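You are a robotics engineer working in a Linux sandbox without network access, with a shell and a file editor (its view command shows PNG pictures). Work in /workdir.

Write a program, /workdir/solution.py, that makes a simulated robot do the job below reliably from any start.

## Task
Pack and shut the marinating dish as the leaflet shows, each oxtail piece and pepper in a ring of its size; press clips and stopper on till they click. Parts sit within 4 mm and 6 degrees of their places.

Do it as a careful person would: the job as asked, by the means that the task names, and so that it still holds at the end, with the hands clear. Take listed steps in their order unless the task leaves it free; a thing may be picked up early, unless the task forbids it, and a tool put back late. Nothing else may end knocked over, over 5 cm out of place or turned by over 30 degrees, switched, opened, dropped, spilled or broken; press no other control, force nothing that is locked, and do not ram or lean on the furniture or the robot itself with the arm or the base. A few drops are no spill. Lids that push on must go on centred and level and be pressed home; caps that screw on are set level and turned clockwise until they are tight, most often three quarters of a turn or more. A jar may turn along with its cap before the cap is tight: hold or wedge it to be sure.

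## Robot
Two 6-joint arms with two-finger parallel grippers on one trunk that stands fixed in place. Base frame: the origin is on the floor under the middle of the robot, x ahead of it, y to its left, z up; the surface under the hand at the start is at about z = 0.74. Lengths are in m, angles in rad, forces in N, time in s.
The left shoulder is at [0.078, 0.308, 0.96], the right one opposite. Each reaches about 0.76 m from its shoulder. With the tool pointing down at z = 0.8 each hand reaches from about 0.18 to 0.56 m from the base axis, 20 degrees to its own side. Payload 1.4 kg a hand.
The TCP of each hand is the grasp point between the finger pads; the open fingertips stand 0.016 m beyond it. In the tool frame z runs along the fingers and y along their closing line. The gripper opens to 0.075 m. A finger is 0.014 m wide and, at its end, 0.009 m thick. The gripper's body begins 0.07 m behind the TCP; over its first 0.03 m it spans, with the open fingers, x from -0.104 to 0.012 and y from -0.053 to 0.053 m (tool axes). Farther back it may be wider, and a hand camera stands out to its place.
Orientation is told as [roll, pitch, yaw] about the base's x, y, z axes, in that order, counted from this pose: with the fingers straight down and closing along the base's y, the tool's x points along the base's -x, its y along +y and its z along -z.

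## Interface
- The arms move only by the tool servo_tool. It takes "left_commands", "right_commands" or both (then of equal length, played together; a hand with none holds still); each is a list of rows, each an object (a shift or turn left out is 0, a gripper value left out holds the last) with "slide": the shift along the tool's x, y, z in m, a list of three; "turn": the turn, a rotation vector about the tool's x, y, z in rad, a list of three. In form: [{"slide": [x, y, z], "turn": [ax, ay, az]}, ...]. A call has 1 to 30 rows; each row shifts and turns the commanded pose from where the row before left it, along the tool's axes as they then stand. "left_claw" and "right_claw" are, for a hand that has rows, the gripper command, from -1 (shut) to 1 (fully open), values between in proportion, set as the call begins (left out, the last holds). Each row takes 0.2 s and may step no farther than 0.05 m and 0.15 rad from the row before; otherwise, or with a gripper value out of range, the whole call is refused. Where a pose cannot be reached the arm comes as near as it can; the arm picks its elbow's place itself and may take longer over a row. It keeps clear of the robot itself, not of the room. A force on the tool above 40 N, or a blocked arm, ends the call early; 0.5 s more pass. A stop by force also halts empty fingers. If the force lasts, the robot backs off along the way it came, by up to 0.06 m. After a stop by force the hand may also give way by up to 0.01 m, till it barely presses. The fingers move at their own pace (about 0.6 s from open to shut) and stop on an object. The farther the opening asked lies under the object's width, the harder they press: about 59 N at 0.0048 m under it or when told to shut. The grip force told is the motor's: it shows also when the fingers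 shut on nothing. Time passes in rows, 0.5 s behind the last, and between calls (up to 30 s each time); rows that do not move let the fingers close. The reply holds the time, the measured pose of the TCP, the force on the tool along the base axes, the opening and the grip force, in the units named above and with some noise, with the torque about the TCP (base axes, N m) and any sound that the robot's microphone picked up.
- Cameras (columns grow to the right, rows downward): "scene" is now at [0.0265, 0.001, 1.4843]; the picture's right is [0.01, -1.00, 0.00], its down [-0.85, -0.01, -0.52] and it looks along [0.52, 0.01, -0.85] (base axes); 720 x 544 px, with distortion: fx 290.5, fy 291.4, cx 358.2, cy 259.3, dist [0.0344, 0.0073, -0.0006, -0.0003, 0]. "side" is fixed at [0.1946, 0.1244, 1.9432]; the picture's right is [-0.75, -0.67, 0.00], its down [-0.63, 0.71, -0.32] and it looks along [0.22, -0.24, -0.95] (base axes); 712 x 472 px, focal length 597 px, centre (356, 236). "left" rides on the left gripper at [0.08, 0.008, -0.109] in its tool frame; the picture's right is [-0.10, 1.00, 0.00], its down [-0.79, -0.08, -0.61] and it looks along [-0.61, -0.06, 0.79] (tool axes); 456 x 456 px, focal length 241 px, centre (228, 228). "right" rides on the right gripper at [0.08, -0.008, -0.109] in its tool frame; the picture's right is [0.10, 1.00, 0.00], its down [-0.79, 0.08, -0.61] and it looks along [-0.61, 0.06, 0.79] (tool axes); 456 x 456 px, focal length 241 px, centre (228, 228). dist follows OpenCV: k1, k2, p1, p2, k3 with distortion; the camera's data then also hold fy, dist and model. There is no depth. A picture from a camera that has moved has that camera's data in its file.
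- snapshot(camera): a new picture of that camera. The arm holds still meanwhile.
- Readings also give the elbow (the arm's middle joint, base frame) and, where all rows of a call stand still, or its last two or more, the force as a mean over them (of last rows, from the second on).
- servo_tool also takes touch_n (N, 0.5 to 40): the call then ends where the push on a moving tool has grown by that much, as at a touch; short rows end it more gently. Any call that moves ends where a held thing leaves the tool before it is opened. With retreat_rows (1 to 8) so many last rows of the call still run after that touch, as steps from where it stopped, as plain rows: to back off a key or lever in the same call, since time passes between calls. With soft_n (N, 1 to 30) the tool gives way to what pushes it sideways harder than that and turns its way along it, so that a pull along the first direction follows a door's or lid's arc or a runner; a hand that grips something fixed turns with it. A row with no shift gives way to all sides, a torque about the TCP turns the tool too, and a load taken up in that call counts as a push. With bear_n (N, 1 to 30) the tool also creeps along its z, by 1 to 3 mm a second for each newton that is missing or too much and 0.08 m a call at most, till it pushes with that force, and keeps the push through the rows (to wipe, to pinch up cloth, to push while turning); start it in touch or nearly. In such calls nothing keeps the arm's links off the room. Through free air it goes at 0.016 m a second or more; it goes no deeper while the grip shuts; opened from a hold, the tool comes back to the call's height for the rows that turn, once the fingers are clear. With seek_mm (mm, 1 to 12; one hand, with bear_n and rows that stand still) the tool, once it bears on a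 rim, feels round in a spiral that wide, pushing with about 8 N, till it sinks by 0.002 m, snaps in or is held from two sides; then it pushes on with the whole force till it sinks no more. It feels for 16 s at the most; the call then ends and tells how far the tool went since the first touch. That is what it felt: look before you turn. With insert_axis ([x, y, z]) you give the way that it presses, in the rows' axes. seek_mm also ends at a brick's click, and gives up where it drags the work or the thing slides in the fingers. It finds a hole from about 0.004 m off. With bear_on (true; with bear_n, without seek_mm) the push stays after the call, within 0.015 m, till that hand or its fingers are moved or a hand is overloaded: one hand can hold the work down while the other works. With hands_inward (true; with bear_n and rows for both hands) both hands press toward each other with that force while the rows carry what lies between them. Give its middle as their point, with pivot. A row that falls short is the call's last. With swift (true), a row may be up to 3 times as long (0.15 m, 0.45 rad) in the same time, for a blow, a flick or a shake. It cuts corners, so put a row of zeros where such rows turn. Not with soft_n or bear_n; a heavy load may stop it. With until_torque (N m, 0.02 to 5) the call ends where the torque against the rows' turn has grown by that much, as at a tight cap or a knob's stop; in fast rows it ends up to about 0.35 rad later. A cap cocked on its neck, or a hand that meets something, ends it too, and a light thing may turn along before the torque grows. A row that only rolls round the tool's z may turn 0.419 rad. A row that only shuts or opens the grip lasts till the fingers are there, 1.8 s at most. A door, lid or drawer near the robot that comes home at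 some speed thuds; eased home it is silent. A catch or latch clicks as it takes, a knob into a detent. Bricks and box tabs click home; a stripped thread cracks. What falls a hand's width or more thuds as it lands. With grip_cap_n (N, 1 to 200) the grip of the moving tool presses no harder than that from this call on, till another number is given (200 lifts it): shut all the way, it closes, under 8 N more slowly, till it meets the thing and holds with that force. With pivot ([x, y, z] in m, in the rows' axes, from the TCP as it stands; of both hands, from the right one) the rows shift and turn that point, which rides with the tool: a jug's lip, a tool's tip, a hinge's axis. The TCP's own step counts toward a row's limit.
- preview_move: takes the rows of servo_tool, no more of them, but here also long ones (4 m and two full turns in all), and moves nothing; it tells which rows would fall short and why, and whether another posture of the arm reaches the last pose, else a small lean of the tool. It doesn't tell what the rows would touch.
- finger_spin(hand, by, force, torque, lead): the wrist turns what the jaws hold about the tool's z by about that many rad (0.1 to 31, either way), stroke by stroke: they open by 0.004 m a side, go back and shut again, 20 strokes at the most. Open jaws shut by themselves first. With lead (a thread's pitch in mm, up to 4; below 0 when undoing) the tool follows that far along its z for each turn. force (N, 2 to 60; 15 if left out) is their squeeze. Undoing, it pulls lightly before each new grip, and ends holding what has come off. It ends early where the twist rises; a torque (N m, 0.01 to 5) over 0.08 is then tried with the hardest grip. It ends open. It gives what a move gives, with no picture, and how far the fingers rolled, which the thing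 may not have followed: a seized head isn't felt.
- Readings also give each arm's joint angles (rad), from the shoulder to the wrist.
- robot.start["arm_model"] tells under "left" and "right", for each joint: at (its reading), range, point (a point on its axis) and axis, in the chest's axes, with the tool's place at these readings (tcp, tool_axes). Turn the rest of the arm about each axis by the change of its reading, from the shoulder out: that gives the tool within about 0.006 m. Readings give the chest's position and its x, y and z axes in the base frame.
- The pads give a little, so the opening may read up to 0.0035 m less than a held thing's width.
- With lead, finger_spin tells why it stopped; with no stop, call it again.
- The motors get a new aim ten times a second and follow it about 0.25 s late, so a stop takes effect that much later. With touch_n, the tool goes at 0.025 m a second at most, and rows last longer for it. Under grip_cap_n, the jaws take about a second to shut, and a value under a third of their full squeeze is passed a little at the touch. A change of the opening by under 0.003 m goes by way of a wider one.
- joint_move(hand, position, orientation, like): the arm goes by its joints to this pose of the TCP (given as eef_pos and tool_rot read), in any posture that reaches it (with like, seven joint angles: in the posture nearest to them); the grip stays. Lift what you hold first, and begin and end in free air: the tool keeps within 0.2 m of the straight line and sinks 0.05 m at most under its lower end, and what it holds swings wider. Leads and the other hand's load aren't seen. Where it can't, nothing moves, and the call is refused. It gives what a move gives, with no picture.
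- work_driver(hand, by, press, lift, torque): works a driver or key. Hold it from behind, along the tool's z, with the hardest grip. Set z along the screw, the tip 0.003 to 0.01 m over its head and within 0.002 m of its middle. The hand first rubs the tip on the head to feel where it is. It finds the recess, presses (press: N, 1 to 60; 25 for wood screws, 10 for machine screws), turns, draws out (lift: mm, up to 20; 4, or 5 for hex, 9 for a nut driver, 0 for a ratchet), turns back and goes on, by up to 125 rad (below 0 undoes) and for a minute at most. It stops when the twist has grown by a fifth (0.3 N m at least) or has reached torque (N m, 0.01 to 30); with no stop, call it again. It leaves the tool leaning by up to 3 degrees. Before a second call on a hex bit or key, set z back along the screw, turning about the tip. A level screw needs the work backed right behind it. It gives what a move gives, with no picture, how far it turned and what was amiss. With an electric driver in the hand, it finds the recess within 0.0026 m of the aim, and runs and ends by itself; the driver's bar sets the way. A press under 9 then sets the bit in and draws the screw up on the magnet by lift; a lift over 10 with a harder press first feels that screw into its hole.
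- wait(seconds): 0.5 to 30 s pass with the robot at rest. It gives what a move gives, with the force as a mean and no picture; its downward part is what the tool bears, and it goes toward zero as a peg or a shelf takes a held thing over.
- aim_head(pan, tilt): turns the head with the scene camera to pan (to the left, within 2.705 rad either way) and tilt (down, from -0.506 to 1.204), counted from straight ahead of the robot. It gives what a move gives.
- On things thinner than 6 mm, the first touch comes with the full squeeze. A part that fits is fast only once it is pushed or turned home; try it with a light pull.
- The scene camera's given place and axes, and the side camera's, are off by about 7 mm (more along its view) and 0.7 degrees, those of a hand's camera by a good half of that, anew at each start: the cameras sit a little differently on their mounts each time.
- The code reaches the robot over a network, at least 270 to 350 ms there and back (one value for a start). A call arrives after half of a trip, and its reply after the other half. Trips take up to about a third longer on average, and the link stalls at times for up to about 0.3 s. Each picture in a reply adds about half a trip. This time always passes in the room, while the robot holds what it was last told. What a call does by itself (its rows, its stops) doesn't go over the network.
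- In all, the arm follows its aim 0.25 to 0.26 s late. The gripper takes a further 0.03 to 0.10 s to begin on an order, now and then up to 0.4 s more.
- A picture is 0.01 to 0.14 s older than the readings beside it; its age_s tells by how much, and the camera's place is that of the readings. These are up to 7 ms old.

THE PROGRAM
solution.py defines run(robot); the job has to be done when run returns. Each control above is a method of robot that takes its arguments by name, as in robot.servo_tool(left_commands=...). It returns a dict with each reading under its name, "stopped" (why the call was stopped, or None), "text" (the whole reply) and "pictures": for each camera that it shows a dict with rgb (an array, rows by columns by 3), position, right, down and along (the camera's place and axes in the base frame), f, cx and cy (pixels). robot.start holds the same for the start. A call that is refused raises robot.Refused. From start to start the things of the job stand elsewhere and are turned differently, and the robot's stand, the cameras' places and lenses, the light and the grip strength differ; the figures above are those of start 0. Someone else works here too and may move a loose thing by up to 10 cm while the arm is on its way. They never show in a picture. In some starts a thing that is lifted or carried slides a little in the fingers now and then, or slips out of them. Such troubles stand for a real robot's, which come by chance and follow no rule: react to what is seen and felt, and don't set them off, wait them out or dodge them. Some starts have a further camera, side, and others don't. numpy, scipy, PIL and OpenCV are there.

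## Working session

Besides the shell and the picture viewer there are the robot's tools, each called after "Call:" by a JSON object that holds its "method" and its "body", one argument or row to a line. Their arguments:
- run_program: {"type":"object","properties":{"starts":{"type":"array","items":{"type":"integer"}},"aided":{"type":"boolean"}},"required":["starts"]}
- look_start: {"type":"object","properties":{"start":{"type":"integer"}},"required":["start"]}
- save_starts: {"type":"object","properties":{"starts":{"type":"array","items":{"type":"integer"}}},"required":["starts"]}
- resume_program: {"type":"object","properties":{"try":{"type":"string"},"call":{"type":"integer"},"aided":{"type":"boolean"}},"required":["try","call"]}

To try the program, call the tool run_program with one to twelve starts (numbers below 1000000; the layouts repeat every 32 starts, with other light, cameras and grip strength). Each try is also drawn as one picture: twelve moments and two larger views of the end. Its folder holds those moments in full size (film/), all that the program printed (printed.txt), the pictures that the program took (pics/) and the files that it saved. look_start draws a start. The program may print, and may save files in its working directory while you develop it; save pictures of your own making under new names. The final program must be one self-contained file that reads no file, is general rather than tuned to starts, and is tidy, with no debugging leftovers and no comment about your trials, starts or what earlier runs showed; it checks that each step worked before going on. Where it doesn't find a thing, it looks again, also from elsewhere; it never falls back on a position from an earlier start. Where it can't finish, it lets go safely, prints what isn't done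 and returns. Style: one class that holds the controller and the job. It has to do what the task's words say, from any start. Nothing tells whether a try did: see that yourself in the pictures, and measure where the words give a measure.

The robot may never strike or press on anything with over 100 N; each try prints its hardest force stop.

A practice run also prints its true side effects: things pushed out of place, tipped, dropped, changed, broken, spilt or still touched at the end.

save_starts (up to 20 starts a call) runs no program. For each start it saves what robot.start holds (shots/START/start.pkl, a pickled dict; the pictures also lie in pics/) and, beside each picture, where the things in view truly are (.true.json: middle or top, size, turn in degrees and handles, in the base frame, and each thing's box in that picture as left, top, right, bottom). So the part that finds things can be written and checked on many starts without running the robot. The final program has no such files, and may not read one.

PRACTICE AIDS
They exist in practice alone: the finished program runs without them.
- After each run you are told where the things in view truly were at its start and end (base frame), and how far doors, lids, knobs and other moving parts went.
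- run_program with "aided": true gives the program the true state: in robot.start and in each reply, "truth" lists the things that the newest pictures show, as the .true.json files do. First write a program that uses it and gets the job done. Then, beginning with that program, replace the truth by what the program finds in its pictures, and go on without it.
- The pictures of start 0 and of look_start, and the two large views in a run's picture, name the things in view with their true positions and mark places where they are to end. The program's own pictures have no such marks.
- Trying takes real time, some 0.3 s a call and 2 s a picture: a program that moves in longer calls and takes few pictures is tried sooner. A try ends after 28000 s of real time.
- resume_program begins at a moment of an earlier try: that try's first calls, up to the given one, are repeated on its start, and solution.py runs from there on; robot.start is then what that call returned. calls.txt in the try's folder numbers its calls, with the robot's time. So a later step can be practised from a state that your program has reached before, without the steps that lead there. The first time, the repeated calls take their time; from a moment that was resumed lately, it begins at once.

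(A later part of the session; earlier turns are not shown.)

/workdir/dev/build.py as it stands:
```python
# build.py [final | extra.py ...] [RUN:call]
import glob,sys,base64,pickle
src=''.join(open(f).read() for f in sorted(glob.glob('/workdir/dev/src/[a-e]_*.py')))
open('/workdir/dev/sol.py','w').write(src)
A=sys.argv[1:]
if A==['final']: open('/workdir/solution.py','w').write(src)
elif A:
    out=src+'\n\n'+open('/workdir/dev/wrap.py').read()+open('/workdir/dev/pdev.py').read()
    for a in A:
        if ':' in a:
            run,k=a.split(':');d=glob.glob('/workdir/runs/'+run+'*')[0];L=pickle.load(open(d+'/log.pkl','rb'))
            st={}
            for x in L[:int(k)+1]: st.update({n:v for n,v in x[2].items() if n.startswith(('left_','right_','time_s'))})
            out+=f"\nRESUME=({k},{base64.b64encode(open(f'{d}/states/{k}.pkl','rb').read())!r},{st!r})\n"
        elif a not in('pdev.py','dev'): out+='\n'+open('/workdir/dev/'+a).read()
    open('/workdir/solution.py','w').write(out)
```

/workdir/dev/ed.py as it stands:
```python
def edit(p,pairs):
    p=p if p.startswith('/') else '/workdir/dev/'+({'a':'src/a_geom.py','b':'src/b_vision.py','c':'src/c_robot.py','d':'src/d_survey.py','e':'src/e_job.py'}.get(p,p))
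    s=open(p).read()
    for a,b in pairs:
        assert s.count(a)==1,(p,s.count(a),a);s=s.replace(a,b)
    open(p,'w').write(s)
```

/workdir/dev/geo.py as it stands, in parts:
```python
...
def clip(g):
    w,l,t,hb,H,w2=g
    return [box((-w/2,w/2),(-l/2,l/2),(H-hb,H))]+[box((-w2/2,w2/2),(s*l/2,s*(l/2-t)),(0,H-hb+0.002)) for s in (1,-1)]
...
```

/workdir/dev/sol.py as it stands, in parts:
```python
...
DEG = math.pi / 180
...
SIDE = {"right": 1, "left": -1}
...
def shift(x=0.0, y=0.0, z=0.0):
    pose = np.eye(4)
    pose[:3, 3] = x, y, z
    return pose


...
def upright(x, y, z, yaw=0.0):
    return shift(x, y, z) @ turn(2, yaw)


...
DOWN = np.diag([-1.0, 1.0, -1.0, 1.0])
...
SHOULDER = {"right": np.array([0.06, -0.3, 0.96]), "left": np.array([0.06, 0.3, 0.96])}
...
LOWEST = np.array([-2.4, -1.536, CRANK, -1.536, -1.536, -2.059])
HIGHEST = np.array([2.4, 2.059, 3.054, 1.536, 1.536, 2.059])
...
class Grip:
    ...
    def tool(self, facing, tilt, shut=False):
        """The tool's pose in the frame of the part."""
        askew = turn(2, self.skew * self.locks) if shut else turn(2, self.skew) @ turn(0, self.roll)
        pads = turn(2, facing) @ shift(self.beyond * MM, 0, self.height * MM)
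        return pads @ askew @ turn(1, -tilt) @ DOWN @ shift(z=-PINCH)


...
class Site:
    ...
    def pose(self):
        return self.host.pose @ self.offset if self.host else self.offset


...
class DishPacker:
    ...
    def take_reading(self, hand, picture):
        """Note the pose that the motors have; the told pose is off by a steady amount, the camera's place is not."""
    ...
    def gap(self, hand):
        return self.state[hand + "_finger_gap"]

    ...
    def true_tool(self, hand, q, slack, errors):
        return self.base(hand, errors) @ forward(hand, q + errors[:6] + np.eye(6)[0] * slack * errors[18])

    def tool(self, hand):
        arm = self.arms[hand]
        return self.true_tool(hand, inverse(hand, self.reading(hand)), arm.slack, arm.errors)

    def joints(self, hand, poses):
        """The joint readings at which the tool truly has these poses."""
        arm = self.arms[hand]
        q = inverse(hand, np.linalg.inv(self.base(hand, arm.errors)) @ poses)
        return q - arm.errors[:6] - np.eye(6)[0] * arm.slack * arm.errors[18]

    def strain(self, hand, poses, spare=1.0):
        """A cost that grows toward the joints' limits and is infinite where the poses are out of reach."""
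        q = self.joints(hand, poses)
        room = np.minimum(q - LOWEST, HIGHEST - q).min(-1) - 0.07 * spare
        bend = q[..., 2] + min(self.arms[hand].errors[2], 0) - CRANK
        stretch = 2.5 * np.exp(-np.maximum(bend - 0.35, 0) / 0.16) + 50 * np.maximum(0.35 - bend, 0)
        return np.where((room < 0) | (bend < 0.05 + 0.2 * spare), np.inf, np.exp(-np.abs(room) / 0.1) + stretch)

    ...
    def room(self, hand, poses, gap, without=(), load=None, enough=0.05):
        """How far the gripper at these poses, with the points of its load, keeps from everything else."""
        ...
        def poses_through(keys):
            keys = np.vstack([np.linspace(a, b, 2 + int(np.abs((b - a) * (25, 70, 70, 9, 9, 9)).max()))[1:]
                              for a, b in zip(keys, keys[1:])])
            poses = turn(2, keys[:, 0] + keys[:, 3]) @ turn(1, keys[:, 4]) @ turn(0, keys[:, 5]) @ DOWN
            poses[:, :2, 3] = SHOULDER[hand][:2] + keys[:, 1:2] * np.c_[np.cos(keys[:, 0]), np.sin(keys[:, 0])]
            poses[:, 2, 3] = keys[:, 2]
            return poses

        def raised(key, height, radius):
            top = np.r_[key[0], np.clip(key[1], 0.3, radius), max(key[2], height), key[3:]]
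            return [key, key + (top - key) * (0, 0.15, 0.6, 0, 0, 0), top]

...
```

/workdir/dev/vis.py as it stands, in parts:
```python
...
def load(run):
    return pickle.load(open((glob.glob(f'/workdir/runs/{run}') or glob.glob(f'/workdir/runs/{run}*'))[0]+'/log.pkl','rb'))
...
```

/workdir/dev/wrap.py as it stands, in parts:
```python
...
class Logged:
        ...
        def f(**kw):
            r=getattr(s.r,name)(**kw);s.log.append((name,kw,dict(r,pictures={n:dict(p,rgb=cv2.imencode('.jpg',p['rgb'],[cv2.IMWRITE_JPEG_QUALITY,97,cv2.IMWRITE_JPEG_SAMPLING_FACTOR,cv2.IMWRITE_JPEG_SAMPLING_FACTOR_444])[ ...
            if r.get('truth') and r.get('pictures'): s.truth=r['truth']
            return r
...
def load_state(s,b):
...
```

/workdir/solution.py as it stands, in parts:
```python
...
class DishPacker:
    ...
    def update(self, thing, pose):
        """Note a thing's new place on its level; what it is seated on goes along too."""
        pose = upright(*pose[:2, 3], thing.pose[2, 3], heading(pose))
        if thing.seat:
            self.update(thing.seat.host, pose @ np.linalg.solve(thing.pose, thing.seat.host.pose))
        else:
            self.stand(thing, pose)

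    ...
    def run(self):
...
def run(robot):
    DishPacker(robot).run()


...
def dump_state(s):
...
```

```bash
cd /workdir/runs; tail -32 053_start161/notes.txt | cut -c1-220; echo; tail -28 053_start169/notes.txt | cut -c1-220; cd ../dev; sed -n 225,400p src/c_robot.py
```

```text
4 10s survey 17 rack[-3.1 -6.6 0.0 -0.0] lid[-5.0 -1.6 -0.0 -0.7] dish[-2.7 -3.0 -0.0 -0.7] pepp[-1.0 -2.5 0.0 -78.5] pepp[-3.8 -4.8 0.0 85.9] larg[-3.1 -5.2 -0.0 -10.7] larg[-3.6 -6.1 -0.0 -10.4] larg[-3.2 -5.1 -0.0 167
5 10s survey 17 dish[-2.7 -3.0 -0.0 -0.7] rack[-3.1 -6.6 0.0 -0.0] lid[-5.0 -1.6 -0.0 -0.7] pepp[-1.0 -2.5 0.0 -78.5] pepp[-3.8 -4.8 0.0 85.9] larg[-0.0 -4.5 0.0 169.1] larg[-3.1 -5.2 -0.0 -10.7] larg[-3.6 -6.1 -0.0 -10.
19 55s survey 17 dish[-2.7 -3.0 -0.0 -0.7] rack[-3.1 -6.6 0.0 -0.0] lid[-5.0 -1.6 -0.0 -0.7] pepp[-1.0 -2.5 0.0 -78.5] pepp[-3.8 -4.8 0.0 85.9] larg[-0.0 -4.5 0.0 169.1] larg[-3.1 -5.2 -0.0 -10.7] larg[-3.6 -6.1 -0.0 -10
19 55s calibrated left [0.2 -0.3 0.3 -0.6 1.5 0.4] [-3.6 -2.2 0.9 0.4 0.1 0.0] [-0.5 1.7 -2.2 0.3 0.0 -0.1]
20 55s survey 17 dish[-2.7 -3.0 -0.0 -0.7] rack[-3.1 -6.6 0.0 -0.0] lid[-5.0 -1.6 -0.0 -0.7] pepp[-1.0 -2.5 0.0 -78.5] pepp[-3.8 -4.8 0.0 85.9] larg[-0.0 -4.5 0.0 169.1] larg[-3.1 -5.2 -0.0 -10.7] larg[-3.6 -6.1 -0.0 -10
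38 114s survey 17 dish[-2.7 -3.0 -0.0 -0.7] rack[-3.1 -6.6 0.0 -0.0] lid[-5.0 -1.6 -0.0 -0.7] pepp[-1.0 -2.5 0.0 -78.5] pepp[-3.8 -4.8 0.0 85.9] larg[-0.0 -4.5 0.0 169.1] larg[-3.1 -5.2 -0.0 -10.7] larg[-3.6 -6.1 -0.0 -1
38 114s calibrated right [-0.3 -0.0 0.5 -1.1 -0.6 -2.3] [-4.6 -4.7 1.3 -0.5 -0.1 -0.0] [3.4 -0.1 -4.7 0.1 -0.1 0.0]
39 114s survey 17 dish[-2.7 -3.0 -0.0 -0.7] rack[-3.1 -6.6 0.0 -0.0] lid[-5.0 -1.6 -0.0 -0.7] pepp[-1.0 -2.5 0.0 -78.5] pepp[-3.8 -4.8 0.0 85.9] larg[-0.0 -4.5 0.0 169.1] larg[-3.1 -5.2 -0.0 -10.7] larg[-3.6 -6.1 -0.0 -1
39 114s TUMBLE [478.0 287.5 740.0] yaw -158  left cost 8.0 face 180 tilt 48 last lean 30 [360.8 285.3 773.7] cpu 0.4
42 126s    locate large oxtail  sup 0.73 c0.63 seen 0.99 h0 moved [0.1 0.3 -0.2 0.0 -0.0 -175.2] err[-2.0 -4.5 -0.2 -6.2]
42 126s TOPPLE large oxtail
42 126s TUMBLE [476.0 287.5 740.0] yaw -158  left cost 8.0 face 180 tilt 48 last lean 30 [360.8 285.3 773.7] cpu 0.4
44 135s   lower [36.0] at [0.1 0.3 35.5] F[0.0 0.5 0.6] M[-0.3 0.3] lag[-1.6 -1.4 -2.1]
46 139s   lower [13.0 0.0] at [-0.3 0.3 0.0] F[-0.4 0.2 0.2] M[-0.3 0.3] lag[-2.3 -0.6 -3.0]
50 150s   lower [24.0] at [-0.2 0.9 24.0] F[-0.7 0.4 0.1] M[0.1 -0.2] lag[-3.6 -2.3 -0.6]
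52 156s    home 2 at [0.2 -0.3 1.0] F[-0.1 -0.3 -0.8] M[0.4 -0.1] lag[-2.3 -1.3 2.1]
61 184s    home 4 at [-0.2 -0.2 -0.4] F[-0.5 1.2 0.1] M[0.5 -0.1] lag[-2.7 -0.4 3.4]
61 184s   touch 12 h 7.9 at [-0.2 -0.2 8.5] F[-0.5 1.2 0.1] M[0.5 -0.1] lag[-2.7 -0.4 3.4]
63 188s SETBACK no free way for the left hand
64 190s SETBACK no free way for the left hand
64 190s stand_up None
64 190s SETBACK no free way for the left hand
64 190s stand_up None
64 190s SETBACK no free way for the left hand
64 190s stand_up None
64 190s SETBACK no free way for the left hand
64 190s stand_up None
64 190s SETBACK no free way for the left hand
64 190s END

27 78s survey 18 dish[-11.9 -1.4 -0.0 0.4] fall rack[-17.0 -7.7 0.0 -0.5] lid[-13.3 0.9 -0.0 0.2] pepp[-19.4 -2.8 0.0 63.6] pepp[-17.2 -5.0 0.0 -13.2] larg[-12.4 -6.5 0.0 171.1] larg[-14.6 -6.9 -0.0 -8.2] larg[-13.6 -6.5
27 78s STATE 6 
28 78s survey 18 dish[-11.9 -1.4 -0.0 0.4] fall rack[-17.0 -7.7 0.0 -0.5] lid[-13.3 0.9 -0.0 0.2] pepp[-19.4 -2.8 0.0 63.6] pepp[-17.2 -5.0 0.0 -13.2] larg[-12.4 -6.5 0.0 171.1] larg[-14.6 -6.9 -0.0 -8.2] larg[-13.2 -6.5
28 78s stand_up False
29 78s survey 17 dish[-11.9 -1.4 -0.0 0.4] rack[-17.0 -7.7 0.0 -0.5] lid[-13.3 0.9 -0.0 0.2] pepp[-19.4 -2.8 0.0 63.6] pepp[-17.2 -5.0 0.0 -13.2] larg[-12.4 -6.5 0.0 171.1] larg[-14.6 -6.9 -0.0 -8.2] larg[-13.2 -6.5 -0.0
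29 78s RESULT 6 
30 78s survey 17 dish[-11.9 -1.4 -0.0 0.4] rack[-17.0 -7.7 0.0 -0.5] lid[-13.3 0.9 -0.0 0.2] pepp[-19.4 -2.8 0.0 63.6] pepp[-17.2 -5.0 0.0 -13.2] larg[-12.4 -6.5 0.0 171.1] larg[-14.6 -6.9 -0.0 -8.2] larg[-13.2 -6.5 -0.0
30 78s TUMBLE [370.3 156.0 744.0] yaw 131  left cost 13.2 face 180 tilt 42 last lean 22 [469.0 472.4 774.3] cpu 0.4
32 91s    locate small oxtail  sup 0.83 c0.78 seen 0.99 h0 moved [0.0 1.7 0.0 -0.0 0.0 -17.5] err[-16.6 -8.1 0.0 -5.7]
32 91s TOPPLE small oxtail
32 91s TUMBLE [364.4 153.9 744.0] yaw 131  left cost 14.2 face 180 tilt 36 last lean 30 [297.0 508.0 773.7] cpu 0.6
34 100s   lower [36.0] at [0.9 -0.7 38.5] F[-0.3 -0.3 0.2] M[-0.1 0.1] lag[-1.2 0.8 -2.0]
36 104s   lower [13.0 0.0] at [-0.1 -0.0 -0.2] F[0.1 -0.3 0.0] M[0.2 0.2] lag[-1.5 0.6 -2.2]
40 116s   lower [24.0] at [-1.0 -1.2 24.7] F[-1.1 -1.6 -0.8] M[-0.5 0.1] lag[-2.5 0.3 -2.0]
41 119s    home 1 at [-0.9 0.2 -2.3] F[0.5 0.7 -0.3] M[0.3 0.0] lag[-1.6 0.1 0.3]
51 150s    home 4 at [0.3 0.0 0.2] F[-1.5 -1.0 0.0] M[-0.1 -0.2] lag[-1.0 0.8 0.7]
51 150s   touch 12 h 4.6 at [0.3 0.0 5.8] F[-1.5 -1.0 0.0] M[-0.1 -0.2] lag[-1.0 0.8 0.7]
53 154s SETBACK no free way for the left hand
54 156s SETBACK no free way for the left hand
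54 156s stand_up None
54 156s SETBACK no free way for the left hand
54 156s stand_up None
54 156s SETBACK no free way for the left hand
54 156s stand_up None
54 156s SETBACK no free way for the left hand
54 156s stand_up None
54 156s SETBACK no free way for the left hand
54 156s END
        """How far the fingers at these poses reach into the trunk's beam, which overhangs the table's near edge."""
        edges = np.vstack([(FINGER_EDGE + (0, gap / 2, 0)) * (1, side, 1) for side in (1, -1)])
        x, y, z = np.moveaxis(spread_over(forward(hand, self.joints(hand, poses).T), edges), -1, 0)
        return np.where((z > 0.795) & (z < 0.858) & (np.abs(y) < 0.44), 0.162 - x, -1).max(1)

    def skirting(self, hand, poses, gap):
        """These poses, each moved forward as far as it takes to pass the beam."""
        needs = np.clip(self.crowding(hand, poses, gap) + 0.006, 0, 0.03)
        return np.array([shift(need) @ pose for need, pose in zip(needs, poses)])

    # ------------------------------------------------------------ moving

    def drive(self, hand, aims, rest=1, gap=None, **options):
        """Command these poses, one a row, then rest; False if the move was cut short."""
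        arm = self.arms[hand]
        twists = [between(a, b) for a, b in zip([arm.aim] + aims, aims)]
        rows = [{"slide": t[:3].tolist(), "turn": t[3:].tolist()} for t in twists] + [{}] * rest
        if gap is not None:
            options[hand + "_claw"] = float(np.clip(2 * gap / WIDEST - 1, -1, 1))
        for first in range(0, len(rows), 30):
            reply = self.call("servo_tool", **{hand + "_commands": rows[first:first + 30]}, **options)
            if reply["stopped"] or "out of reach" in reply["text"] or "would meet" in reply["text"]:
                arm.aim = self.reading(hand)
                return False
        arm.aim = aims[-1] if aims else arm.aim
        return True

    def lag(self, hand):
        return inverse(hand, self.arms[hand].aim) - inverse(hand, self.reading(hand))

    def catch_up(self, hand):
        """In free air the arm is close to its command; if it seems not to be, the command was lost track of."""
        arm = self.arms[hand]
        lost = np.linalg.norm(between(arm.aim, arm.read)[:3]) > 0.016
        arm.aim = arm.read if lost else arm.aim
        return lost

    def glide(self, hand, poses, pace=0.035, end_lag=None, **options):
        """Lead the tool through these poses, starting and ending gently; pace is the longest row."""
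        arm = self.arms[hand]
        now = inverse(hand, self.reading(hand))
        path = np.vstack([now, self.joints(hand, np.array(poses))])
        lag = self.lag(hand)
        swing = path[-1, 0] - now[0]
        if abs(swing) > 0.0008 and end_lag is None:
            lag[0] = math.copysign(max(STICTION, lag[0] * np.sign(swing)), swing)
        change = 0 if end_lag is None else end_lag - lag
        marks = [forward(hand, q) for q in path]
        hops = np.array([between(a, b) for a, b in zip(marks, marks[1:])])
        rows = np.maximum(np.linalg.norm(hops[:, :3], axis=1) / pace, np.linalg.norm(hops[:, 3:], axis=1) / 0.125)
        rows = np.r_[0, np.cumsum(rows + 1e-6)]
        count = math.ceil(rows[-1] + 1.5 * min(rows[-1], 1.5) + np.abs(change).sum() / 0.05)
        speed = np.minimum(np.minimum(np.arange(count), np.arange(count)[::-1]) * 0.35 + 0.3, 1)
        share = np.cumsum(speed) / speed.sum()
        aims = [np.array([np.interp(s * rows[-1], rows, column) for column in path.T]) + lag + change * s
                for s in share]
        arm.parked = False
        return self.drive(hand, [forward(hand, q) for q in aims], **options)

    def straight(self, hand, goal, pace=0.02, **options):
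        start = self.tool(hand)
        twist = between(start, goal)
        count = int(np.linalg.norm(twist[:3]) / 0.01) + 1
        poses = np.array([start @ step(twist * (k + 1) / count) for k in range(count)])
        return self.glide(hand, self.skirting(hand, poses, self.gap(hand)), pace, **options)

    def lower(self, hand, goal, heights, **options):
        """Sink slowly to these heights over the goal; each stage takes out the miss of the one before."""
        for height in heights:
            if not self.straight(hand, shift(z=height) @ goal, 0.007, **options):
                raise Setback("the " + hand + " hand met something on its way down")
        return self.height(hand, goal)

    def height(self, hand, goal):
        return self.tool(hand)[2, 3] - goal[2, 3]

    def tremble(self, hand, goal, lag):
        """Aim at a goal close by with a tremor that dies away: it frees the joints from their friction."""
        aim = self.joints(hand, goal) + lag
        self.drive(hand, [forward(hand, aim + TREMOR * share) for share in FADING], 0)
        self.arms[hand].slack = 0.0

    def home_in(self, hand, goal, lag, close=0.0008):
        """Bring the tool to a goal close by as exactly as can be; return the lag that the joints have there."""
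        lags, self.arms[hand].slack = [], 0.0
        while not lags or len(lags) < 4 and apart(self.tool(hand), goal) > close:
            self.tremble(hand, goal, np.mean(lags, 0) if lags else lag)
            lags.append(self.lag(hand))
        return np.mean(lags, 0)

    def touch_down(self, hand, goal, start=0.011):
        """Sink in small steps from that far over the goal till the held thing rests; ease off, return that height."""
        if self.height(hand, goal) > start + 0.008:
            self.lower(hand, goal, (start + 0.002,))
        lag = self.home_in(hand, shift(z=start) @ goal, self.lag(hand), 0.0014)
        for height in np.arange(start - 0.0035, -0.014, -0.0035):
            self.tremble(hand, shift(z=height) @ goal, lag)
            if self.height(hand, goal) > height + 0.0018:
                break
        height = self.height(hand, goal)
        self.home_in(hand, shift(z=height + CLEAR) @ goal, lag)
        return height

    def lead(self, hand, aims):
        """Move the joints' aims evenly to the first of these, and on through the others."""
        start = inverse(hand, self.arms[hand].aim)
        aims = np.vstack([np.linspace(start, aims[0], 3 + int(np.abs(aims[0] - start).sum() / 0.07))[1:-1], aims])
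        self.drive(hand, [forward(hand, aim) for aim in aims], 2)

    def push(self, hand, goal, lag, force, sway=0.0):
        """Bear down on what the tool has met over the goal, while a sideways force goes once round; then let up."""
        q, forces = self.joints(hand, shift(z=self.height(hand, goal)) @ goal), [(0, 0, -force)]
        if sway:
            forces = [(sway * math.cos(a), sway * math.sin(a), -force) for a in np.arange(13) * 36 * DEG] + forces
        self.lead(hand, q + lag + np.array(forces) @ give(hand, q).T)
        self.glide(hand, [self.tool(hand)], end_lag=lag)
        return self.height(hand, goal)

    def travel(self, hand, goal, gap=None):
        """Go to the goal through free air, in an arc about the shoulder that keeps a load level."""
        arm = self.arms[hand]

        def polar(pose):
            x, y, _ = pose[:3, 3] - SHOULDER[hand]
            yaw, pitch, roll = Rotation.from_matrix((pose @ DOWN)[:3, :3]).as_euler("ZYX")
            return np.array([math.atan2(y, x), math.hypot(x, y), pose[2, 3], wrap(yaw - math.atan2(y, x)), pitch, roll])

        def poses_through(keys):
            keys = np.vstack([np.linspace(a, b, 2 + int(np.abs((b - a) * (25, 70, 70, 9, 9, 9)).max()))[1:]
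                              for a, b in zip(keys, keys[1:])])
            poses = turn(2, keys[:, 0] + keys[:, 3]) @ turn(1, keys[:, 4]) @ turn(0, keys[:, 5]) @ DOWN
            poses[:, :2, 3] = SHOULDER[hand][:2] + keys[:, 1:2] * np.c_[np.cos(keys[:, 0]), np.sin(keys[:, 0])]
            poses[:, 2, 3] = keys[:, 2]
            return poses

        def raised(key, height, radius):
            top = np.r_[key[0], np.clip(key[1], 0.3, radius), max(key[2], height), key[3:]]
            return [key, key + (top - key) * (0, 0.15, 0.6, 0, 0, 0), top]

        self.catch_up(hand)
        first, last = polar(self.tool(hand)), polar(goal)
        load = apply(arm.in_hand, arm.holds.hull()) if arm.holds else None
        width = max(self.gap(hand), gap or 0)
        routes = [poses_through([first, last])]
        routes += [poses_through(raised(first, height, radius) + raised(last, height, radius)[::-1])
                   for radius in (0.7, 0.5, 0.44, 0.38, 0.32) for height in (0.86, 0.89, 0.93)]
        by_joints = np.linspace(*self.joints(hand, np.array([self.tool(hand), goal])), 30)[1:]
        routes.append(np.array([self.true_tool(hand, q, arm.slack, arm.errors) for q in by_joints]))
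        ends = self.room(hand, np.array([self.tool(hand), goal]), width, [arm.holds], load)
        best, most, hardest = None, -np.inf, self.strain(hand, np.array([self.tool(hand), goal]), 0.0).max() + 3
        for poses in routes:
            if (self.strain(hand, poses[1:-1], 0.0) < hardest).all():
                away = [np.linalg.norm(poses[:, :3, 3] - end[:3, 3], axis=1) for end in (self.tool(hand), goal)]
                wanted = np.minimum(np.minimum(ends[0] + 0.15 * away[0], ends[1] + 0.15 * away[1]) - 0.003, 0.024)
                spare = (self.room(hand, poses, width, [arm.holds], load) - wanted).min()
                if spare > most:
                    best, most = poses, spare
                if spare > 0:
                    break
        if best is None or most < -0.012:
            self.shunned.append((hand, goal))
            raise Setback("no free way for the " + hand + " hand")
        if not self.glide(hand, best, 0.03 if arm.holds else 0.042, end_lag=0, gap=gap):
            raise Setback("the " + hand + " hand was stopped on its way")
        if self.catch_up(hand):
            self.straight(hand, goal, end_lag=0)

    def park(self, hand):
        if not self.arms[hand].parked:
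            self.travel(hand, upright(*SHOULDER[hand], -SIDE[hand] * 95 * DEG) @ shift(0.3) @ DOWN)
            self.arms[hand].parked = True

    # ------------------------------------------------------------ looking with a hand

    def look(self, hand):
        arm = self.arms[hand]
```

```bash
cd /workdir/dev; cat replay.py | head -50; cat /tmp/t.py | head -30; sed -n 150,224p src/c_robot.py
```

```text
# replay.py RUN upto : feeds a logged run to /workdir/solution.py and writes its states
import sys,os,pickle,glob,cv2,importlib.util
d=glob.glob('/workdir/runs/'+sys.argv[1]+'*')[0];L=pickle.load(open(d+'/log.pkl','rb'));N=int(sys.argv[2])
class Done(BaseException): pass
def dec(x):
    x=dict(x)
    if 'pictures' in x: x['pictures']={k:dict(p,rgb=cv2.imdecode(p['rgb'],1)) for k,p in x['pictures'].items()}
    return x
class R:
    start=dec(L[0][2]);k=0
    class Refused(Exception): pass
    def __getattr__(s,n):
        def f(**kw):
            s.k+=1
            if s.k>N: raise Done
            assert L[s.k][0]==n,(s.k,n,L[s.k][0]);return dec(L[s.k][2])
        return f
sp=importlib.util.spec_from_file_location('solution','/workdir/solution.py');m=importlib.util.module_from_spec(sp);sys.modules['solution']=m;sp.loader.exec_module(m)
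os.makedirs('/tmp/rp',exist_ok=True);os.chdir('/tmp/rp');os.system('rm -rf states')
try: m.run(R())
except Done: pass
os.system(f'cp -r states {d}/');print(os.listdir('states'))
exec(open('sol.py').read());exec(open('wrap.py').read())
import pickle,time
d='/workdir/runs/050_start133';L=pickle.load(open(d+'/log.pkl','rb'))
class S(DishPacker):
    def __init__(s): pass
def V(k):
    n,kw,r=L[k];cam,p=list(r['pictures'].items())[0];im=cv2.imdecode(p['rgb'],1)
    return View(dict(p,rgb=im),kw.get('camera_pose') if cam!='scene' else camera_of(p))
s=S();load_state(s,open(d+'/states/222.pkl','rb').read());v=V(222)
w=s.remainder(v);print([(round(u,2),round(z,3),p[:2,3]) for u,z,p in patches(FALLEN,w,TABLE)][:6])
P=s.spot(w,(FALLEN,));print([p.pose[:3,3] for p in P])
p=P[0];q=lying(s.remainder(V(263)),p.pose);print(q[:3,3],heading(q)/DEG);p.pose=q
s.state={};t=time.time();c,l=s.tumbling(v,p);print(c.cost,c.hand,c.facing/DEG,c.tilt/DEG,l,time.time()-t)
        return reply

    def take_reading(self, hand, picture):
        """Note the pose that the motors have; the told pose is off by a steady amount, the camera's place is not."""
        arm, (roll, pitch, yaw) = self.arms[hand], self.state[hand + "_tool_rot"]
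        place, axes = shift(*self.state[hand + "_eef_pos"]), turn(2, yaw) @ turn(1, pitch) @ turn(0, roll) @ DOWN
        if picture:
            arm.read = camera_of(picture) @ np.linalg.inv(MOUNT[hand])
            arm.offsets.append(between(place, arm.read @ axes.T))
        else:
            arm.read = place @ step(np.median(arm.offsets, 0)) @ axes
        swing = inverse(hand, arm.read)[0]
        if abs(swing - arm.swing) > 0.0004:
            arm.slack, arm.swing = np.clip(arm.slack - (swing - arm.swing) / USUAL_ERRORS[18], -1, 1), swing

    def reading(self, hand):
        return self.arms[hand].read

    def gap(self, hand):
        return self.state[hand + "_finger_gap"]

    @staticmethod
    def base(hand, errors):
        return shift(*SHOULDER[hand]) @ step(errors[6:12]) @ shift(*-SHOULDER[hand])

    def true_tool(self, hand, q, slack, errors):
        return self.base(hand, errors) @ forward(hand, q + errors[:6] + np.eye(6)[0] * slack * errors[18])

    def tool(self, hand):
        arm = self.arms[hand]
        return self.true_tool(hand, inverse(hand, self.reading(hand)), arm.slack, arm.errors)

    def joints(self, hand, poses):
        """The joint readings at which the tool truly has these poses."""
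        arm = self.arms[hand]
        q = inverse(hand, np.linalg.inv(self.base(hand, arm.errors)) @ poses)
        return q - arm.errors[:6] - np.eye(6)[0] * arm.slack * arm.errors[18]

    def strain(self, hand, poses, spare=1.0):
        """A cost that grows toward the joints' limits and is infinite where the poses are out of reach."""
        q = self.joints(hand, poses)
        room = np.minimum(q - LOWEST, HIGHEST - q).min(-1) - 0.07 * spare
        bend = q[..., 2] + min(self.arms[hand].errors[2], 0) - CRANK
        stretch = 2.5 * np.exp(-np.maximum(bend - 0.35, 0) / 0.16) + 50 * np.maximum(0.35 - bend, 0)
        return np.where((room < 0) | (bend < 0.05 + 0.2 * spare), np.inf, np.exp(-np.abs(room) / 0.1) + stretch)

    def blindness(self, hand, poses):
        """How much the trunk is in the way of the hand's camera at these poses, from 0 to 1."""
        cameras = np.linalg.inv(self.base(hand, self.arms[hand].errors)) @ poses @ MOUNT[hand]
        return np.clip((0.168 - cameras[..., 0, 3]) / 0.03, 0, 1)

    def shunning(self, hand, poses):
        """How many moves have gone wrong in poses like these."""
        count = np.zeros(poses.shape[:-2])
        for failed in (pose for who, pose in self.shunned if who == hand):
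            near = np.linalg.norm(poses[..., :2, 3] - failed[:2, 3], axis=-1) < 0.04
            count += near * np.exp(((poses[..., :3, :3] * failed[:3, :3]).sum((-1, -2)) - 3) / 0.1)
        return count

    def room(self, hand, poses, gap, without=(), load=None, enough=0.05):
        """How far the gripper at these poses, with the points of its load, keeps from everything else."""
        own = GRIPPER + GRIPPER_OPENS * gap
        points = spread_over(poses, own if load is None else np.vstack([own, load]))
        blocks = [block for thing in self.things if thing not in without for block in thing.blocks()]
        least = clearance(points, self.leaflets + self.flanks + blocks, enough)
        near = poses[:, 0, 3] < 0.36
        if near.any():
            x, y, z = np.moveaxis(spread_over(forward(hand, self.joints(hand, poses[near]).T), own), -1, 0)
            post = np.hypot(x - SHOULDER[hand][0], y - SHOULDER[hand][1]) - 0.072
            beam = np.maximum.reduce([x - 0.16, z - 0.855, np.minimum(0.797 - z, x - 0.135), np.abs(y) - 0.44])
            trunk = np.interp(np.minimum(post, beam).min(1), *TRUNK_ROOM)
            least[near] = np.minimum.reduce([least[near], trunk, -self.crowding(hand, poses[near], gap)])
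        return least + self.daring

    def crowding(self, hand, poses, gap):
```

```bash
cd /workdir/dev; ls ../runs/053_start161/states ../runs/053_start169/states | head -40; cat > /tmp/t2.py <<'E'
exec(open('sol.py').read());exec(open('wrap.py').read())
import pickle,time,os
class S(DishPacker):
    def __init__(s): pass
for r in ('161','169'):
    d='/workdir/runs/053_start'+r;L=pickle.load(open(d+'/log.pkl','rb'))
    k=max(int(f[:-4]) for f in os.listdir(d+'/states'))
    s=S();load_state(s,open(d+f'/states/{k}.pkl','rb').read());s.state=L[-1][2];print(k,len(L))
    h='left';s.take_reading(h,None);t=s.tool(h);print(t.round(3),s.gap(h),s.joints(h,t).round(2),LOWEST,HIGHEST,s.strain(h,t[None],0.0))
    g=upright(*SHOULDER[h], -SIDE[h] * 95 * DEG) @ shift(0.3) @ DOWN;print(g.round(2),s.joints(h,g).round(2))
    Q=np.linspace(*s.joints(h,np.array([t,g])),30)[1:];a=s.arms[h]
    P=np.array([s.true_tool(h,q,a.slack,a.errors) for q in Q]);print(s.strain(h,P,0.0).round(1),(s.room(h,P,s.gap(h),[None])*1000).round(),s.room(h,t[None],s.gap(h),[None]),P[:,:3,3].round(2)[::4])
    print([(b.pose[:3,3],b.half) for b in s.flanks])
E
PYTHONPATH=.:$PYTHONPATH python /tmp/t2.py
```

```text
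ls: cannot access '../runs/053_start161/states': No such file or directory
ls: cannot access '../runs/053_start169/states': No such file or directory
Traceback (most recent call last):
  File "/tmp/t2.py", line 7, in <module>
    k=max(int(f[:-4]) for f in os.listdir(d+'/states'))
                               ~~~~~~~~~~^^^^^^^^^^^^^
FileNotFoundError: [Errno 2] No such file or directory: '/workdir/runs/053_start161/states'
```

```bash
cd /workdir/dev; (python replay.py 053_start161 62 >/dev/null 2>&1; python replay.py 053_start169 52 > /dev/null 2>&1); ls ../runs/053_start161/states ../runs/053_start169/states;  PYTHONPATH=.:$PYTHONPATH python /tmp/t2.py
```

```text
ls: cannot access '../runs/053_start161/states': No such file or directory
ls: cannot access '../runs/053_start169/states': No such file or directory
Traceback (most recent call last):
  File "/tmp/t2.py", line 7, in <module>
    k=max(int(f[:-4]) for f in os.listdir(d+'/states'))
                               ~~~~~~~~~~^^^^^^^^^^^^^
FileNotFoundError: [Errno 2] No such file or directory: '/workdir/runs/053_start161/states'
```

```bash
cd /workdir/dev; python replay.py 053_start161 62 2>&1 | tail -8; grep -n "states" -B3 -A3 pdev.py wrap.py build.py | head -60
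```

```text
cp: cannot stat 'states': No such file or directory
Traceback (most recent call last):
  File "/workdir/dev/replay.py", line 22, in <module>
    os.system(f'cp -r states {d}/');print(os.listdir('states'))
                                          ~~~~~~~~~~^^^^^^^^^^
FileNotFoundError: [Errno 2] No such file or directory: 'states'
pdev.py-64-    def sits(s,kind,miss,l):
pdev.py-65-        r=super().sits(kind,miss,l);s.note('  sits',kind.name,r,f1(mmdeg(miss)));return r
pdev.py-66-    def advance(s):
pdev.py:67:        _os.makedirs('states',exist_ok=True);open(f'states/{len(s.robot.log)-1}.pkl','wb').write(dump_state(s));return super().advance()
pdev.py-68-    def final(s):
pdev.py-69-        T=s.robot.truth or [];d=s.true(DISH,s.one(DISH).pose);r=s.true(RACK,s.one(RACK).pose)
pdev.py-70-        if not(d and r): return ''
--
build.py-11-            run,k=a.split(':');d=glob.glob('/workdir/runs/'+run+'*')[0];L=pickle.load(open(d+'/log.pkl','rb'))
build.py-12-            st={}
build.py-13-            for x in L[:int(k)+1]: st.update({n:v for n,v in x[2].items() if n.startswith(('left_','right_','time_s'))})
build.py:14:            out+=f"\nRESUME=({k},{base64.b64encode(open(f'{d}/states/{k}.pkl','rb').read())!r},{st!r})\n"
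build.py-15-        elif a not in('pdev.py','dev'): out+='\n'+open('/workdir/dev/'+a).read()
build.py-16-    open('/workdir/solution.py','w').write(out)
```

```bash
cd /workdir/dev; cat > /tmp/t2.py <<'E'
import sys,os,pickle,glob,cv2,importlib.util,numpy as np
sp=importlib.util.spec_from_file_location('solution','/workdir/solution.py');m=importlib.util.module_from_spec(sp);sys.modules['solution']=m;sp.loader.exec_module(m)
globals().update({k:v for k,v in vars(m).items() if not k.startswith('__')})
os.makedirs('/tmp/rp',exist_ok=True);os.chdir('/tmp/rp')
class Done(BaseException): pass
def dec(x):
    x=dict(x)
    if 'pictures' in x: x['pictures']={k:dict(p,rgb=cv2.imdecode(p['rgb'],1)) for k,p in x['pictures'].items()}
    return x
orig=m.DishPacker.travel
def travel(s,h,g,gap=None):
    try: return orig(s,h,g,gap)
    except m.Setback as e:
        if 'no free' not in str(e): raise
        t=s.tool(h);print(t.round(3),s.gap(h),s.joints(h,t).round(2),LOWEST,HIGHEST,s.strain(h,t[None],0.0))
        print(g.round(2),s.joints(h,g).round(2))
        Q=np.linspace(*s.joints(h,np.array([t,g])),30)[1:];a=s.arms[h]
        P=np.array([s.true_tool(h,q,a.slack,a.errors) for q in Q]);print(s.strain(h,P,0.0).round(1),(s.room(h,P,s.gap(h),[None])*1000).round(),s.room(h,t[None],s.gap(h),[None]),P[:,:3,3].round(2)[::4])
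        print([(b.pose[:3,3],b.half) for b in s.flanks]);pickle.dump((dump_state(s),s.state,h,g),open(f'/tmp/stuck{r}.pkl','wb'))
        raise Done
m.DishPacker.travel=travel
for r in ('161','169'):
    L=pickle.load(open('/workdir/runs/053_start'+r+'/log.pkl','rb'))
    class R:
        start=dec(L[0][2]);k=0
        class Refused(Exception): pass
        def __getattr__(s,n):
            def f(**kw):
                s.k+=1
                assert L[s.k][0]==n,(s.k,n,L[s.k][0]);return dec(L[s.k][2])
            return f
    try: m.run(R())
    except Done: pass
E
PYTHONPATH=.:$PYTHONPATH python /tmp/t2.py 2>&1 | tail -70
```

```text
[[-0.829 -0.258 -0.496  0.36 ]
 [-0.222  0.966 -0.131  0.285]
 [ 0.513  0.001 -0.859  0.823]
 [ 0.     0.     0.     1.   ]] 0.0693 [ 0.04  0.94  1.31  1.42  0.09 -0.19] [-2.4   -1.536  0.24  -1.536 -1.536 -2.059] [2.4   2.059 3.054 1.536 1.536 2.059] [0.342]
[[ 0.09 -1.    0.    0.03]
 [-1.   -0.09  0.    0.6 ]
 [ 0.    0.   -1.    0.96]
 [ 0.    0.    0.    1.  ]] [ 1.65  0.3   1.58  1.28 -0.03 -0.02]
[0.3 0.3 0.3 0.3 0.3 0.3 0.2 0.2 0.2 0.2 0.2 0.2 0.2 0.2 0.2 0.2 0.2 0.1 0.1 0.1 0.1 0.1 0.1 0.1 0.1 0.1 0.1 0.1 0.1] [ 22.  25.   2. -17. -19. -12. -11.  -6.  -1.   4.   9.  14.  18.  23.  28.  33.  38.  43.  48.  50.  50.  50.  50.  50.  50.  50.  50.  50.  50.] [0.019] [[0.36 0.3  0.83]
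 [0.36 0.37 0.85]
 [0.33 0.44 0.87]
 [0.29 0.5  0.89]
 [0.24 0.55 0.91]
 [0.17 0.58 0.92]
 [0.1  0.6  0.94]
 [0.03 0.6  0.96]]
[(array([0.6  , 0.737, 0.74 ]), array([0.42, 0.3 , 0.11])), (array([ 0.6  , -1.137,  0.74 ]), array([0.42, 0.3 , 0.11]))]
Setback: no place to look from
Setback: the left hand was stopped on its way
[[-0.864 -0.001 -0.504  0.296]
 [ 0.     1.    -0.002  0.508]
 [ 0.504 -0.002 -0.864  0.822]
 [ 0.     0.     0.     1.   ]] 0.061 [ 0.51  0.98  1.24  1.42 -0.26  0.46] [-2.4   -1.536  0.24  -1.536 -1.536 -2.059] [2.4   2.059 3.054 1.536 1.536 2.059] [0.369]
[[ 0.09 -1.    0.    0.03]
 [-1.   -0.09  0.    0.6 ]
 [ 0.    0.   -1.    0.96]
 [ 0.    0.    0.    1.  ]] [ 1.59  0.29  1.57  1.3  -0.02 -0.06]
[0.4 0.3 0.3 0.3 0.3 0.3 0.3 0.3 0.2 0.2 0.2 0.2 0.2 0.2 0.2 0.2 0.2 0.2 0.2 0.2 0.1 0.1 0.1 0.1 0.1 0.1 0.1 0.1 0.1] [ -4. -15. -27. -22. -19. -13.  -8.  -3.   3.   8.  11.  16.  19.  23.  27.  32.  37.  42.  49.  50.  50.  50.  50.  50.  50.  50.  50.  50.  50.] [0.011] [[0.29 0.52 0.83]
 [0.26 0.54 0.85]
 [0.22 0.57 0.87]
 [0.19 0.59 0.89]
 [0.15 0.6  0.91]
 [0.11 0.6  0.93]
 [0.07 0.6  0.94]
 [0.03 0.6  0.96]]
[(array([0.6  , 0.871, 0.74 ]), array([0.42, 0.3 , 0.11])), (array([ 0.6 , -0.92,  0.74]), array([0.42, 0.3 , 0.11]))]
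```

```bash
cd /workdir/dev; cat > /tmp/e1.py <<'E'
from ed import edit
edit('c',[('''        def raised(key, height, radius):
            top = np.r_[key[0], np.clip(key[1], 0.3, radius), max(key[2], height), key[3:]]
            return [key, key + (top - key) * (0, 0.15, 0.6, 0, 0, 0), top]
''','''        def raised(key, height, radius, lean):
            top = np.r_[key[0], np.clip(key[1], 0.3, radius), max(key[2], height), key[3], lean]
            return [key, key + (top - key) * (0, 0.15, 0.6, 0, 0.4, 0.4), top]
'''),
('''        routes += [poses_through(raised(first, height, radius) + raised(last, height, radius)[::-1])
''','''        routes += [poses_through(raised(first, height, radius, leans[0]) + raised(last, height, radius, leans[1])[::-1])
                   for leans in ((first[4:], last[4:]), [(first + last)[4:] / 2] * 2)
''')])
E
PYTHONPATH=.:$PYTHONPATH python /tmp/e1.py; python build.py; cat > /tmp/t3.py <<'E'
exec(open('sol.py').read());exec(open('wrap.py').read())
import pickle
class S(DishPacker):
    def __init__(s): pass
    def glide(s,h,P,*a,**k): print('route',len(P),P[::4,:3,3].round(2).tolist(),s.room(h,P,.07,[None]).min());return True
    def straight(s,*a,**k): pass
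for r in ('161','169'):
    b,st,h,g=pickle.load(open(f'/tmp/stuck{r}.pkl','rb'));s=S();load_state(s,b);s.state=st;s.travel(h,g)
E
PYTHONPATH=.:$PYTHONPATH python /tmp/t3.py; grep -n "def advance" -A3 pdev.py; tail -22 pdev.py | cut -c1-220
```

```text
66:    def advance(s):
67-        _os.makedirs('states',exist_ok=True);open(f'states/{len(s.robot.log)-1}.pkl','wb').write(dump_state(s));return super().advance()
68-    def final(s):
69-        T=s.robot.truth or [];d=s.true(DISH,s.one(DISH).pose);r=s.true(RACK,s.one(RACK).pose)
            return f
        return super().attempt(*map(wrapped,moves))
    def correct(s,c,t,*a):
        s.note(' CORRECT',c.thing.kind.name,s.rel(c));return super().correct(c,t,*a)
    def confirm(s,c,t):
        try: super().confirm(c,t)
        finally: s.note(' CONFIRM',c.thing.kind.name,bool(c.thing.seat),s.rel(c))
_init=Setback.__init__
def run(robot):
    r=Logged(robot)
    if RESUME:
        r.start=dict(r.start,pictures={h:dict(position=[0,0,0],right=[1,0,0],down=[0,1,0],along=[0,0,1]) for h in SIDE});r.log+=[('pad',{},{})]*RESUME[0]
        for k,v in RESUME[2].items(): r.start.setdefault(k,v)
    s=Dev(r);s.f=open('notes.txt','w')
    if RESUME: load_state(s,_b64.b64decode(RESUME[1]))
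    if 'START' in globals(): vars(s).update(START)
    def init(e,*a): _init(e,*a);s.note('SETBACK',a[0])
    Setback.__init__=init
    try: s.probe() if hasattr(s,'probe') else s.run()
    finally:
        r.log[0]=('start',{},dict(r.log[0][2],pictures={n:dict(p,rgb=cv2.imencode('.jpg',p['rgb'])[1]) for n,p in r.log[0][2]['pictures'].items() if 'rgb' in p}))
        r.save();s.note('END')Traceback (most recent call last):
  File "/tmp/t3.py", line 8, in <module>
    b,st,h,g=pickle.load(open(f'/tmp/stuck{r}.pkl','rb'));s=S();load_state(s,b);s.state=st;s.travel(h,g)
                                                                                           ~~~~~~~~^^^^^
  File "<string>", line 1029, in travel
Setback: no free way for the left hand
```

```bash
cd /workdir/dev; cat > /tmp/t3.py <<'E'
exec(open('sol.py').read().replace("        for poses in routes:\n","        for poses in routes:\n            DBG(self,hand,poses,width)\n"));exec(open('wrap.py').read())
import pickle
def DBG(s,h,P,w):
    st=s.strain(h,P[1:-1],0.0);q=s.joints(h,P);print(len(P),st.max().round(1),st.argmax(),q[st.argmax()+1].round(2),(s.room(h,P,w,[None]).min()*1000).round(),s.room(h,P,w,[None]).argmin())
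class S(DishPacker):
    def __init__(s): pass
    def glide(s,h,P,*a,**k): print('route',len(P),P[::4,:3,3].round(2).tolist(),s.room(h,P,.07,[None]).min());return True
    def straight(s,*a,**k): pass
for r in ('161','169'):
    b,st,h,g=pickle.load(open(f'/tmp/stuck{r}.pkl','rb'));s=S();load_state(s,b);s.state=st
    try: s.travel(h,g)
    except Setback: print('X')
E
PYTHONPATH=.:$PYTHONPATH python /tmp/t3.py
```

```text
43 0.3 0 [ 0.12  0.91  1.34  1.41  0.08 -0.19] -21.0 6
49 0.9 2 [ 0.04  0.88  1.27  1.52  0.09 -0.19] 3.0 8
50 inf 2 [ 0.04  0.86  1.25  1.57  0.09 -0.19] 29.0 9
54 inf 2 [ 0.04  0.86  1.25  1.57  0.09 -0.19] 31.0 0
49 0.9 2 [ 0.04  0.88  1.27  1.52  0.09 -0.19] 3.0 8
50 inf 2 [ 0.04  0.86  1.25  1.57  0.09 -0.19] 29.0 9
54 inf 2 [ 0.04  0.86  1.25  1.57  0.09 -0.19] 31.0 0
49 0.9 2 [ 0.04  0.88  1.27  1.52  0.09 -0.19] 3.0 8
50 inf 2 [ 0.04  0.86  1.25  1.57  0.09 -0.19] 29.0 9
54 inf 2 [ 0.04  0.86  1.25  1.57  0.09 -0.19] 31.0 0
49 0.9 2 [ 0.04  0.88  1.27  1.52  0.09 -0.19] 3.0 8
50 inf 2 [ 0.04  0.86  1.25  1.57  0.09 -0.19] 29.0 9
54 inf 2 [ 0.04  0.86  1.25  1.57  0.09 -0.19] 31.0 0
49 0.9 2 [ 0.04  0.88  1.27  1.52  0.09 -0.19] 3.0 8
50 inf 2 [ 0.04  0.86  1.25  1.57  0.09 -0.19] 29.0 9
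54 inf 2 [ 0.04  0.86  1.25  1.57  0.09 -0.19] 31.0 0
50 inf 40 [ 1.46  0.56  1.33  1.54 -0.02 -0.04] 16.0 12
51 inf 39 [ 1.38  0.56  1.33  1.54 -0.01 -0.05] 32.0 0
55 inf 33 [ 1.01  0.56  1.33  1.54  0.   -0.1 ] 31.0 0
50 inf 40 [ 1.46  0.56  1.33  1.54 -0.02 -0.04] 16.0 12
51 inf 39 [ 1.38  0.56  1.33  1.54 -0.01 -0.05] 32.0 0
55 inf 33 [ 1.01  0.56  1.33  1.54  0.   -0.1 ] 31.0 0
50 inf 40 [ 1.46  0.56  1.33  1.54 -0.02 -0.04] 16.0 12
51 inf 39 [ 1.38  0.56  1.33  1.54 -0.01 -0.05] 32.0 0
55 inf 33 [ 1.01  0.56  1.33  1.54  0.   -0.1 ] 31.0 0
50 inf 40 [ 1.46  0.56  1.33  1.54 -0.02 -0.04] 16.0 12
51 inf 39 [ 1.38  0.56  1.33  1.54 -0.01 -0.05] 32.0 0
55 inf 33 [ 1.01  0.56  1.33  1.54  0.   -0.1 ] 31.0 0
50 inf 40 [ 1.46  0.56  1.33  1.54 -0.02 -0.04] 16.0 12
51 inf 39 [ 1.38  0.56  1.33  1.54 -0.01 -0.05] 32.0 0
55 inf 33 [ 1.01  0.56  1.33  1.54  0.   -0.1 ] 31.0 0
29 0.3 0 [ 0.15  0.9   1.33  1.41  0.08 -0.18] -19.0 4
X
24 0.3 0 [ 0.6   0.93  1.26  1.42 -0.22  0.43] -28.0 2
30 1.0 2 [ 0.51  0.92  1.19  1.53 -0.26  0.46] -3.0 4
31 inf 1 [ 0.51  0.91  1.19  1.54 -0.26  0.46] 11.0 0
35 inf 2 [ 0.51  0.9   1.17  1.57 -0.26  0.46] 11.0 0
30 1.0 2 [ 0.51  0.92  1.19  1.53 -0.26  0.46] -3.0 4
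31 inf 1 [ 0.51  0.91  1.19  1.54 -0.26  0.46] 11.0 0
35 inf 2 [ 0.51  0.9   1.17  1.57 -0.26  0.46] 11.0 0
30 1.0 2 [ 0.51  0.92  1.19  1.53 -0.26  0.46] -3.0 4
31 inf 1 [ 0.51  0.91  1.19  1.54 -0.26  0.46] 11.0 0
35 inf 2 [ 0.51  0.9   1.17  1.57 -0.26  0.46] 11.0 0
30 1.0 2 [ 0.51  0.92  1.19  1.53 -0.26  0.46] -3.0 4
31 inf 1 [ 0.51  0.91  1.19  1.54 -0.26  0.46] 11.0 0
35 inf 2 [ 0.51  0.9   1.17  1.57 -0.26  0.46] 11.0 0
30 1.0 2 [ 0.51  0.92  1.19  1.53 -0.26  0.46] -3.0 4
31 inf 1 [ 0.51  0.91  1.19  1.54 -0.26  0.46] 11.0 0
35 inf 2 [ 0.51  0.9   1.17  1.57 -0.26  0.46] 11.0 0
31 inf 22 [ 1.42  0.57  1.31  1.55 -0.03  0.05] 5.0 6
32 inf 20 [ 1.28  0.59  1.3   1.54 -0.05  0.12] 11.0 0
36 inf 14 [ 0.85  0.62  1.26  1.54 -0.11  0.37] 11.0 0
31 inf 22 [ 1.42  0.57  1.31  1.55 -0.03  0.05] 5.0 6
32 inf 20 [ 1.28  0.59  1.3   1.54 -0.05  0.12] 11.0 0
36 inf 14 [ 0.85  0.62  1.26  1.54 -0.11  0.37] 11.0 0
31 inf 22 [ 1.42  0.57  1.31  1.55 -0.03  0.05] 5.0 6
32 inf 20 [ 1.28  0.59  1.3   1.54 -0.05  0.12] 11.0 0
36 inf 14 [ 0.85  0.62  1.26  1.54 -0.11  0.37] 11.0 0
31 inf 22 [ 1.42  0.57  1.31  1.55 -0.03  0.05] 5.0 6
32 inf 20 [ 1.28  0.59  1.3   1.54 -0.05  0.12] 11.0 0
36 inf 14 [ 0.85  0.62  1.26  1.54 -0.11  0.37] 11.0 0
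31 inf 22 [ 1.42  0.57  1.31  1.55 -0.03  0.05] 5.0 6
32 inf 20 [ 1.28  0.59  1.3   1.54 -0.05  0.12] 11.0 0
36 inf 14 [ 0.85  0.62  1.26  1.54 -0.11  0.37] 11.0 0
29 0.3 0 [ 0.58  0.93  1.26  1.42 -0.24  0.43] -27.0 2
X
```

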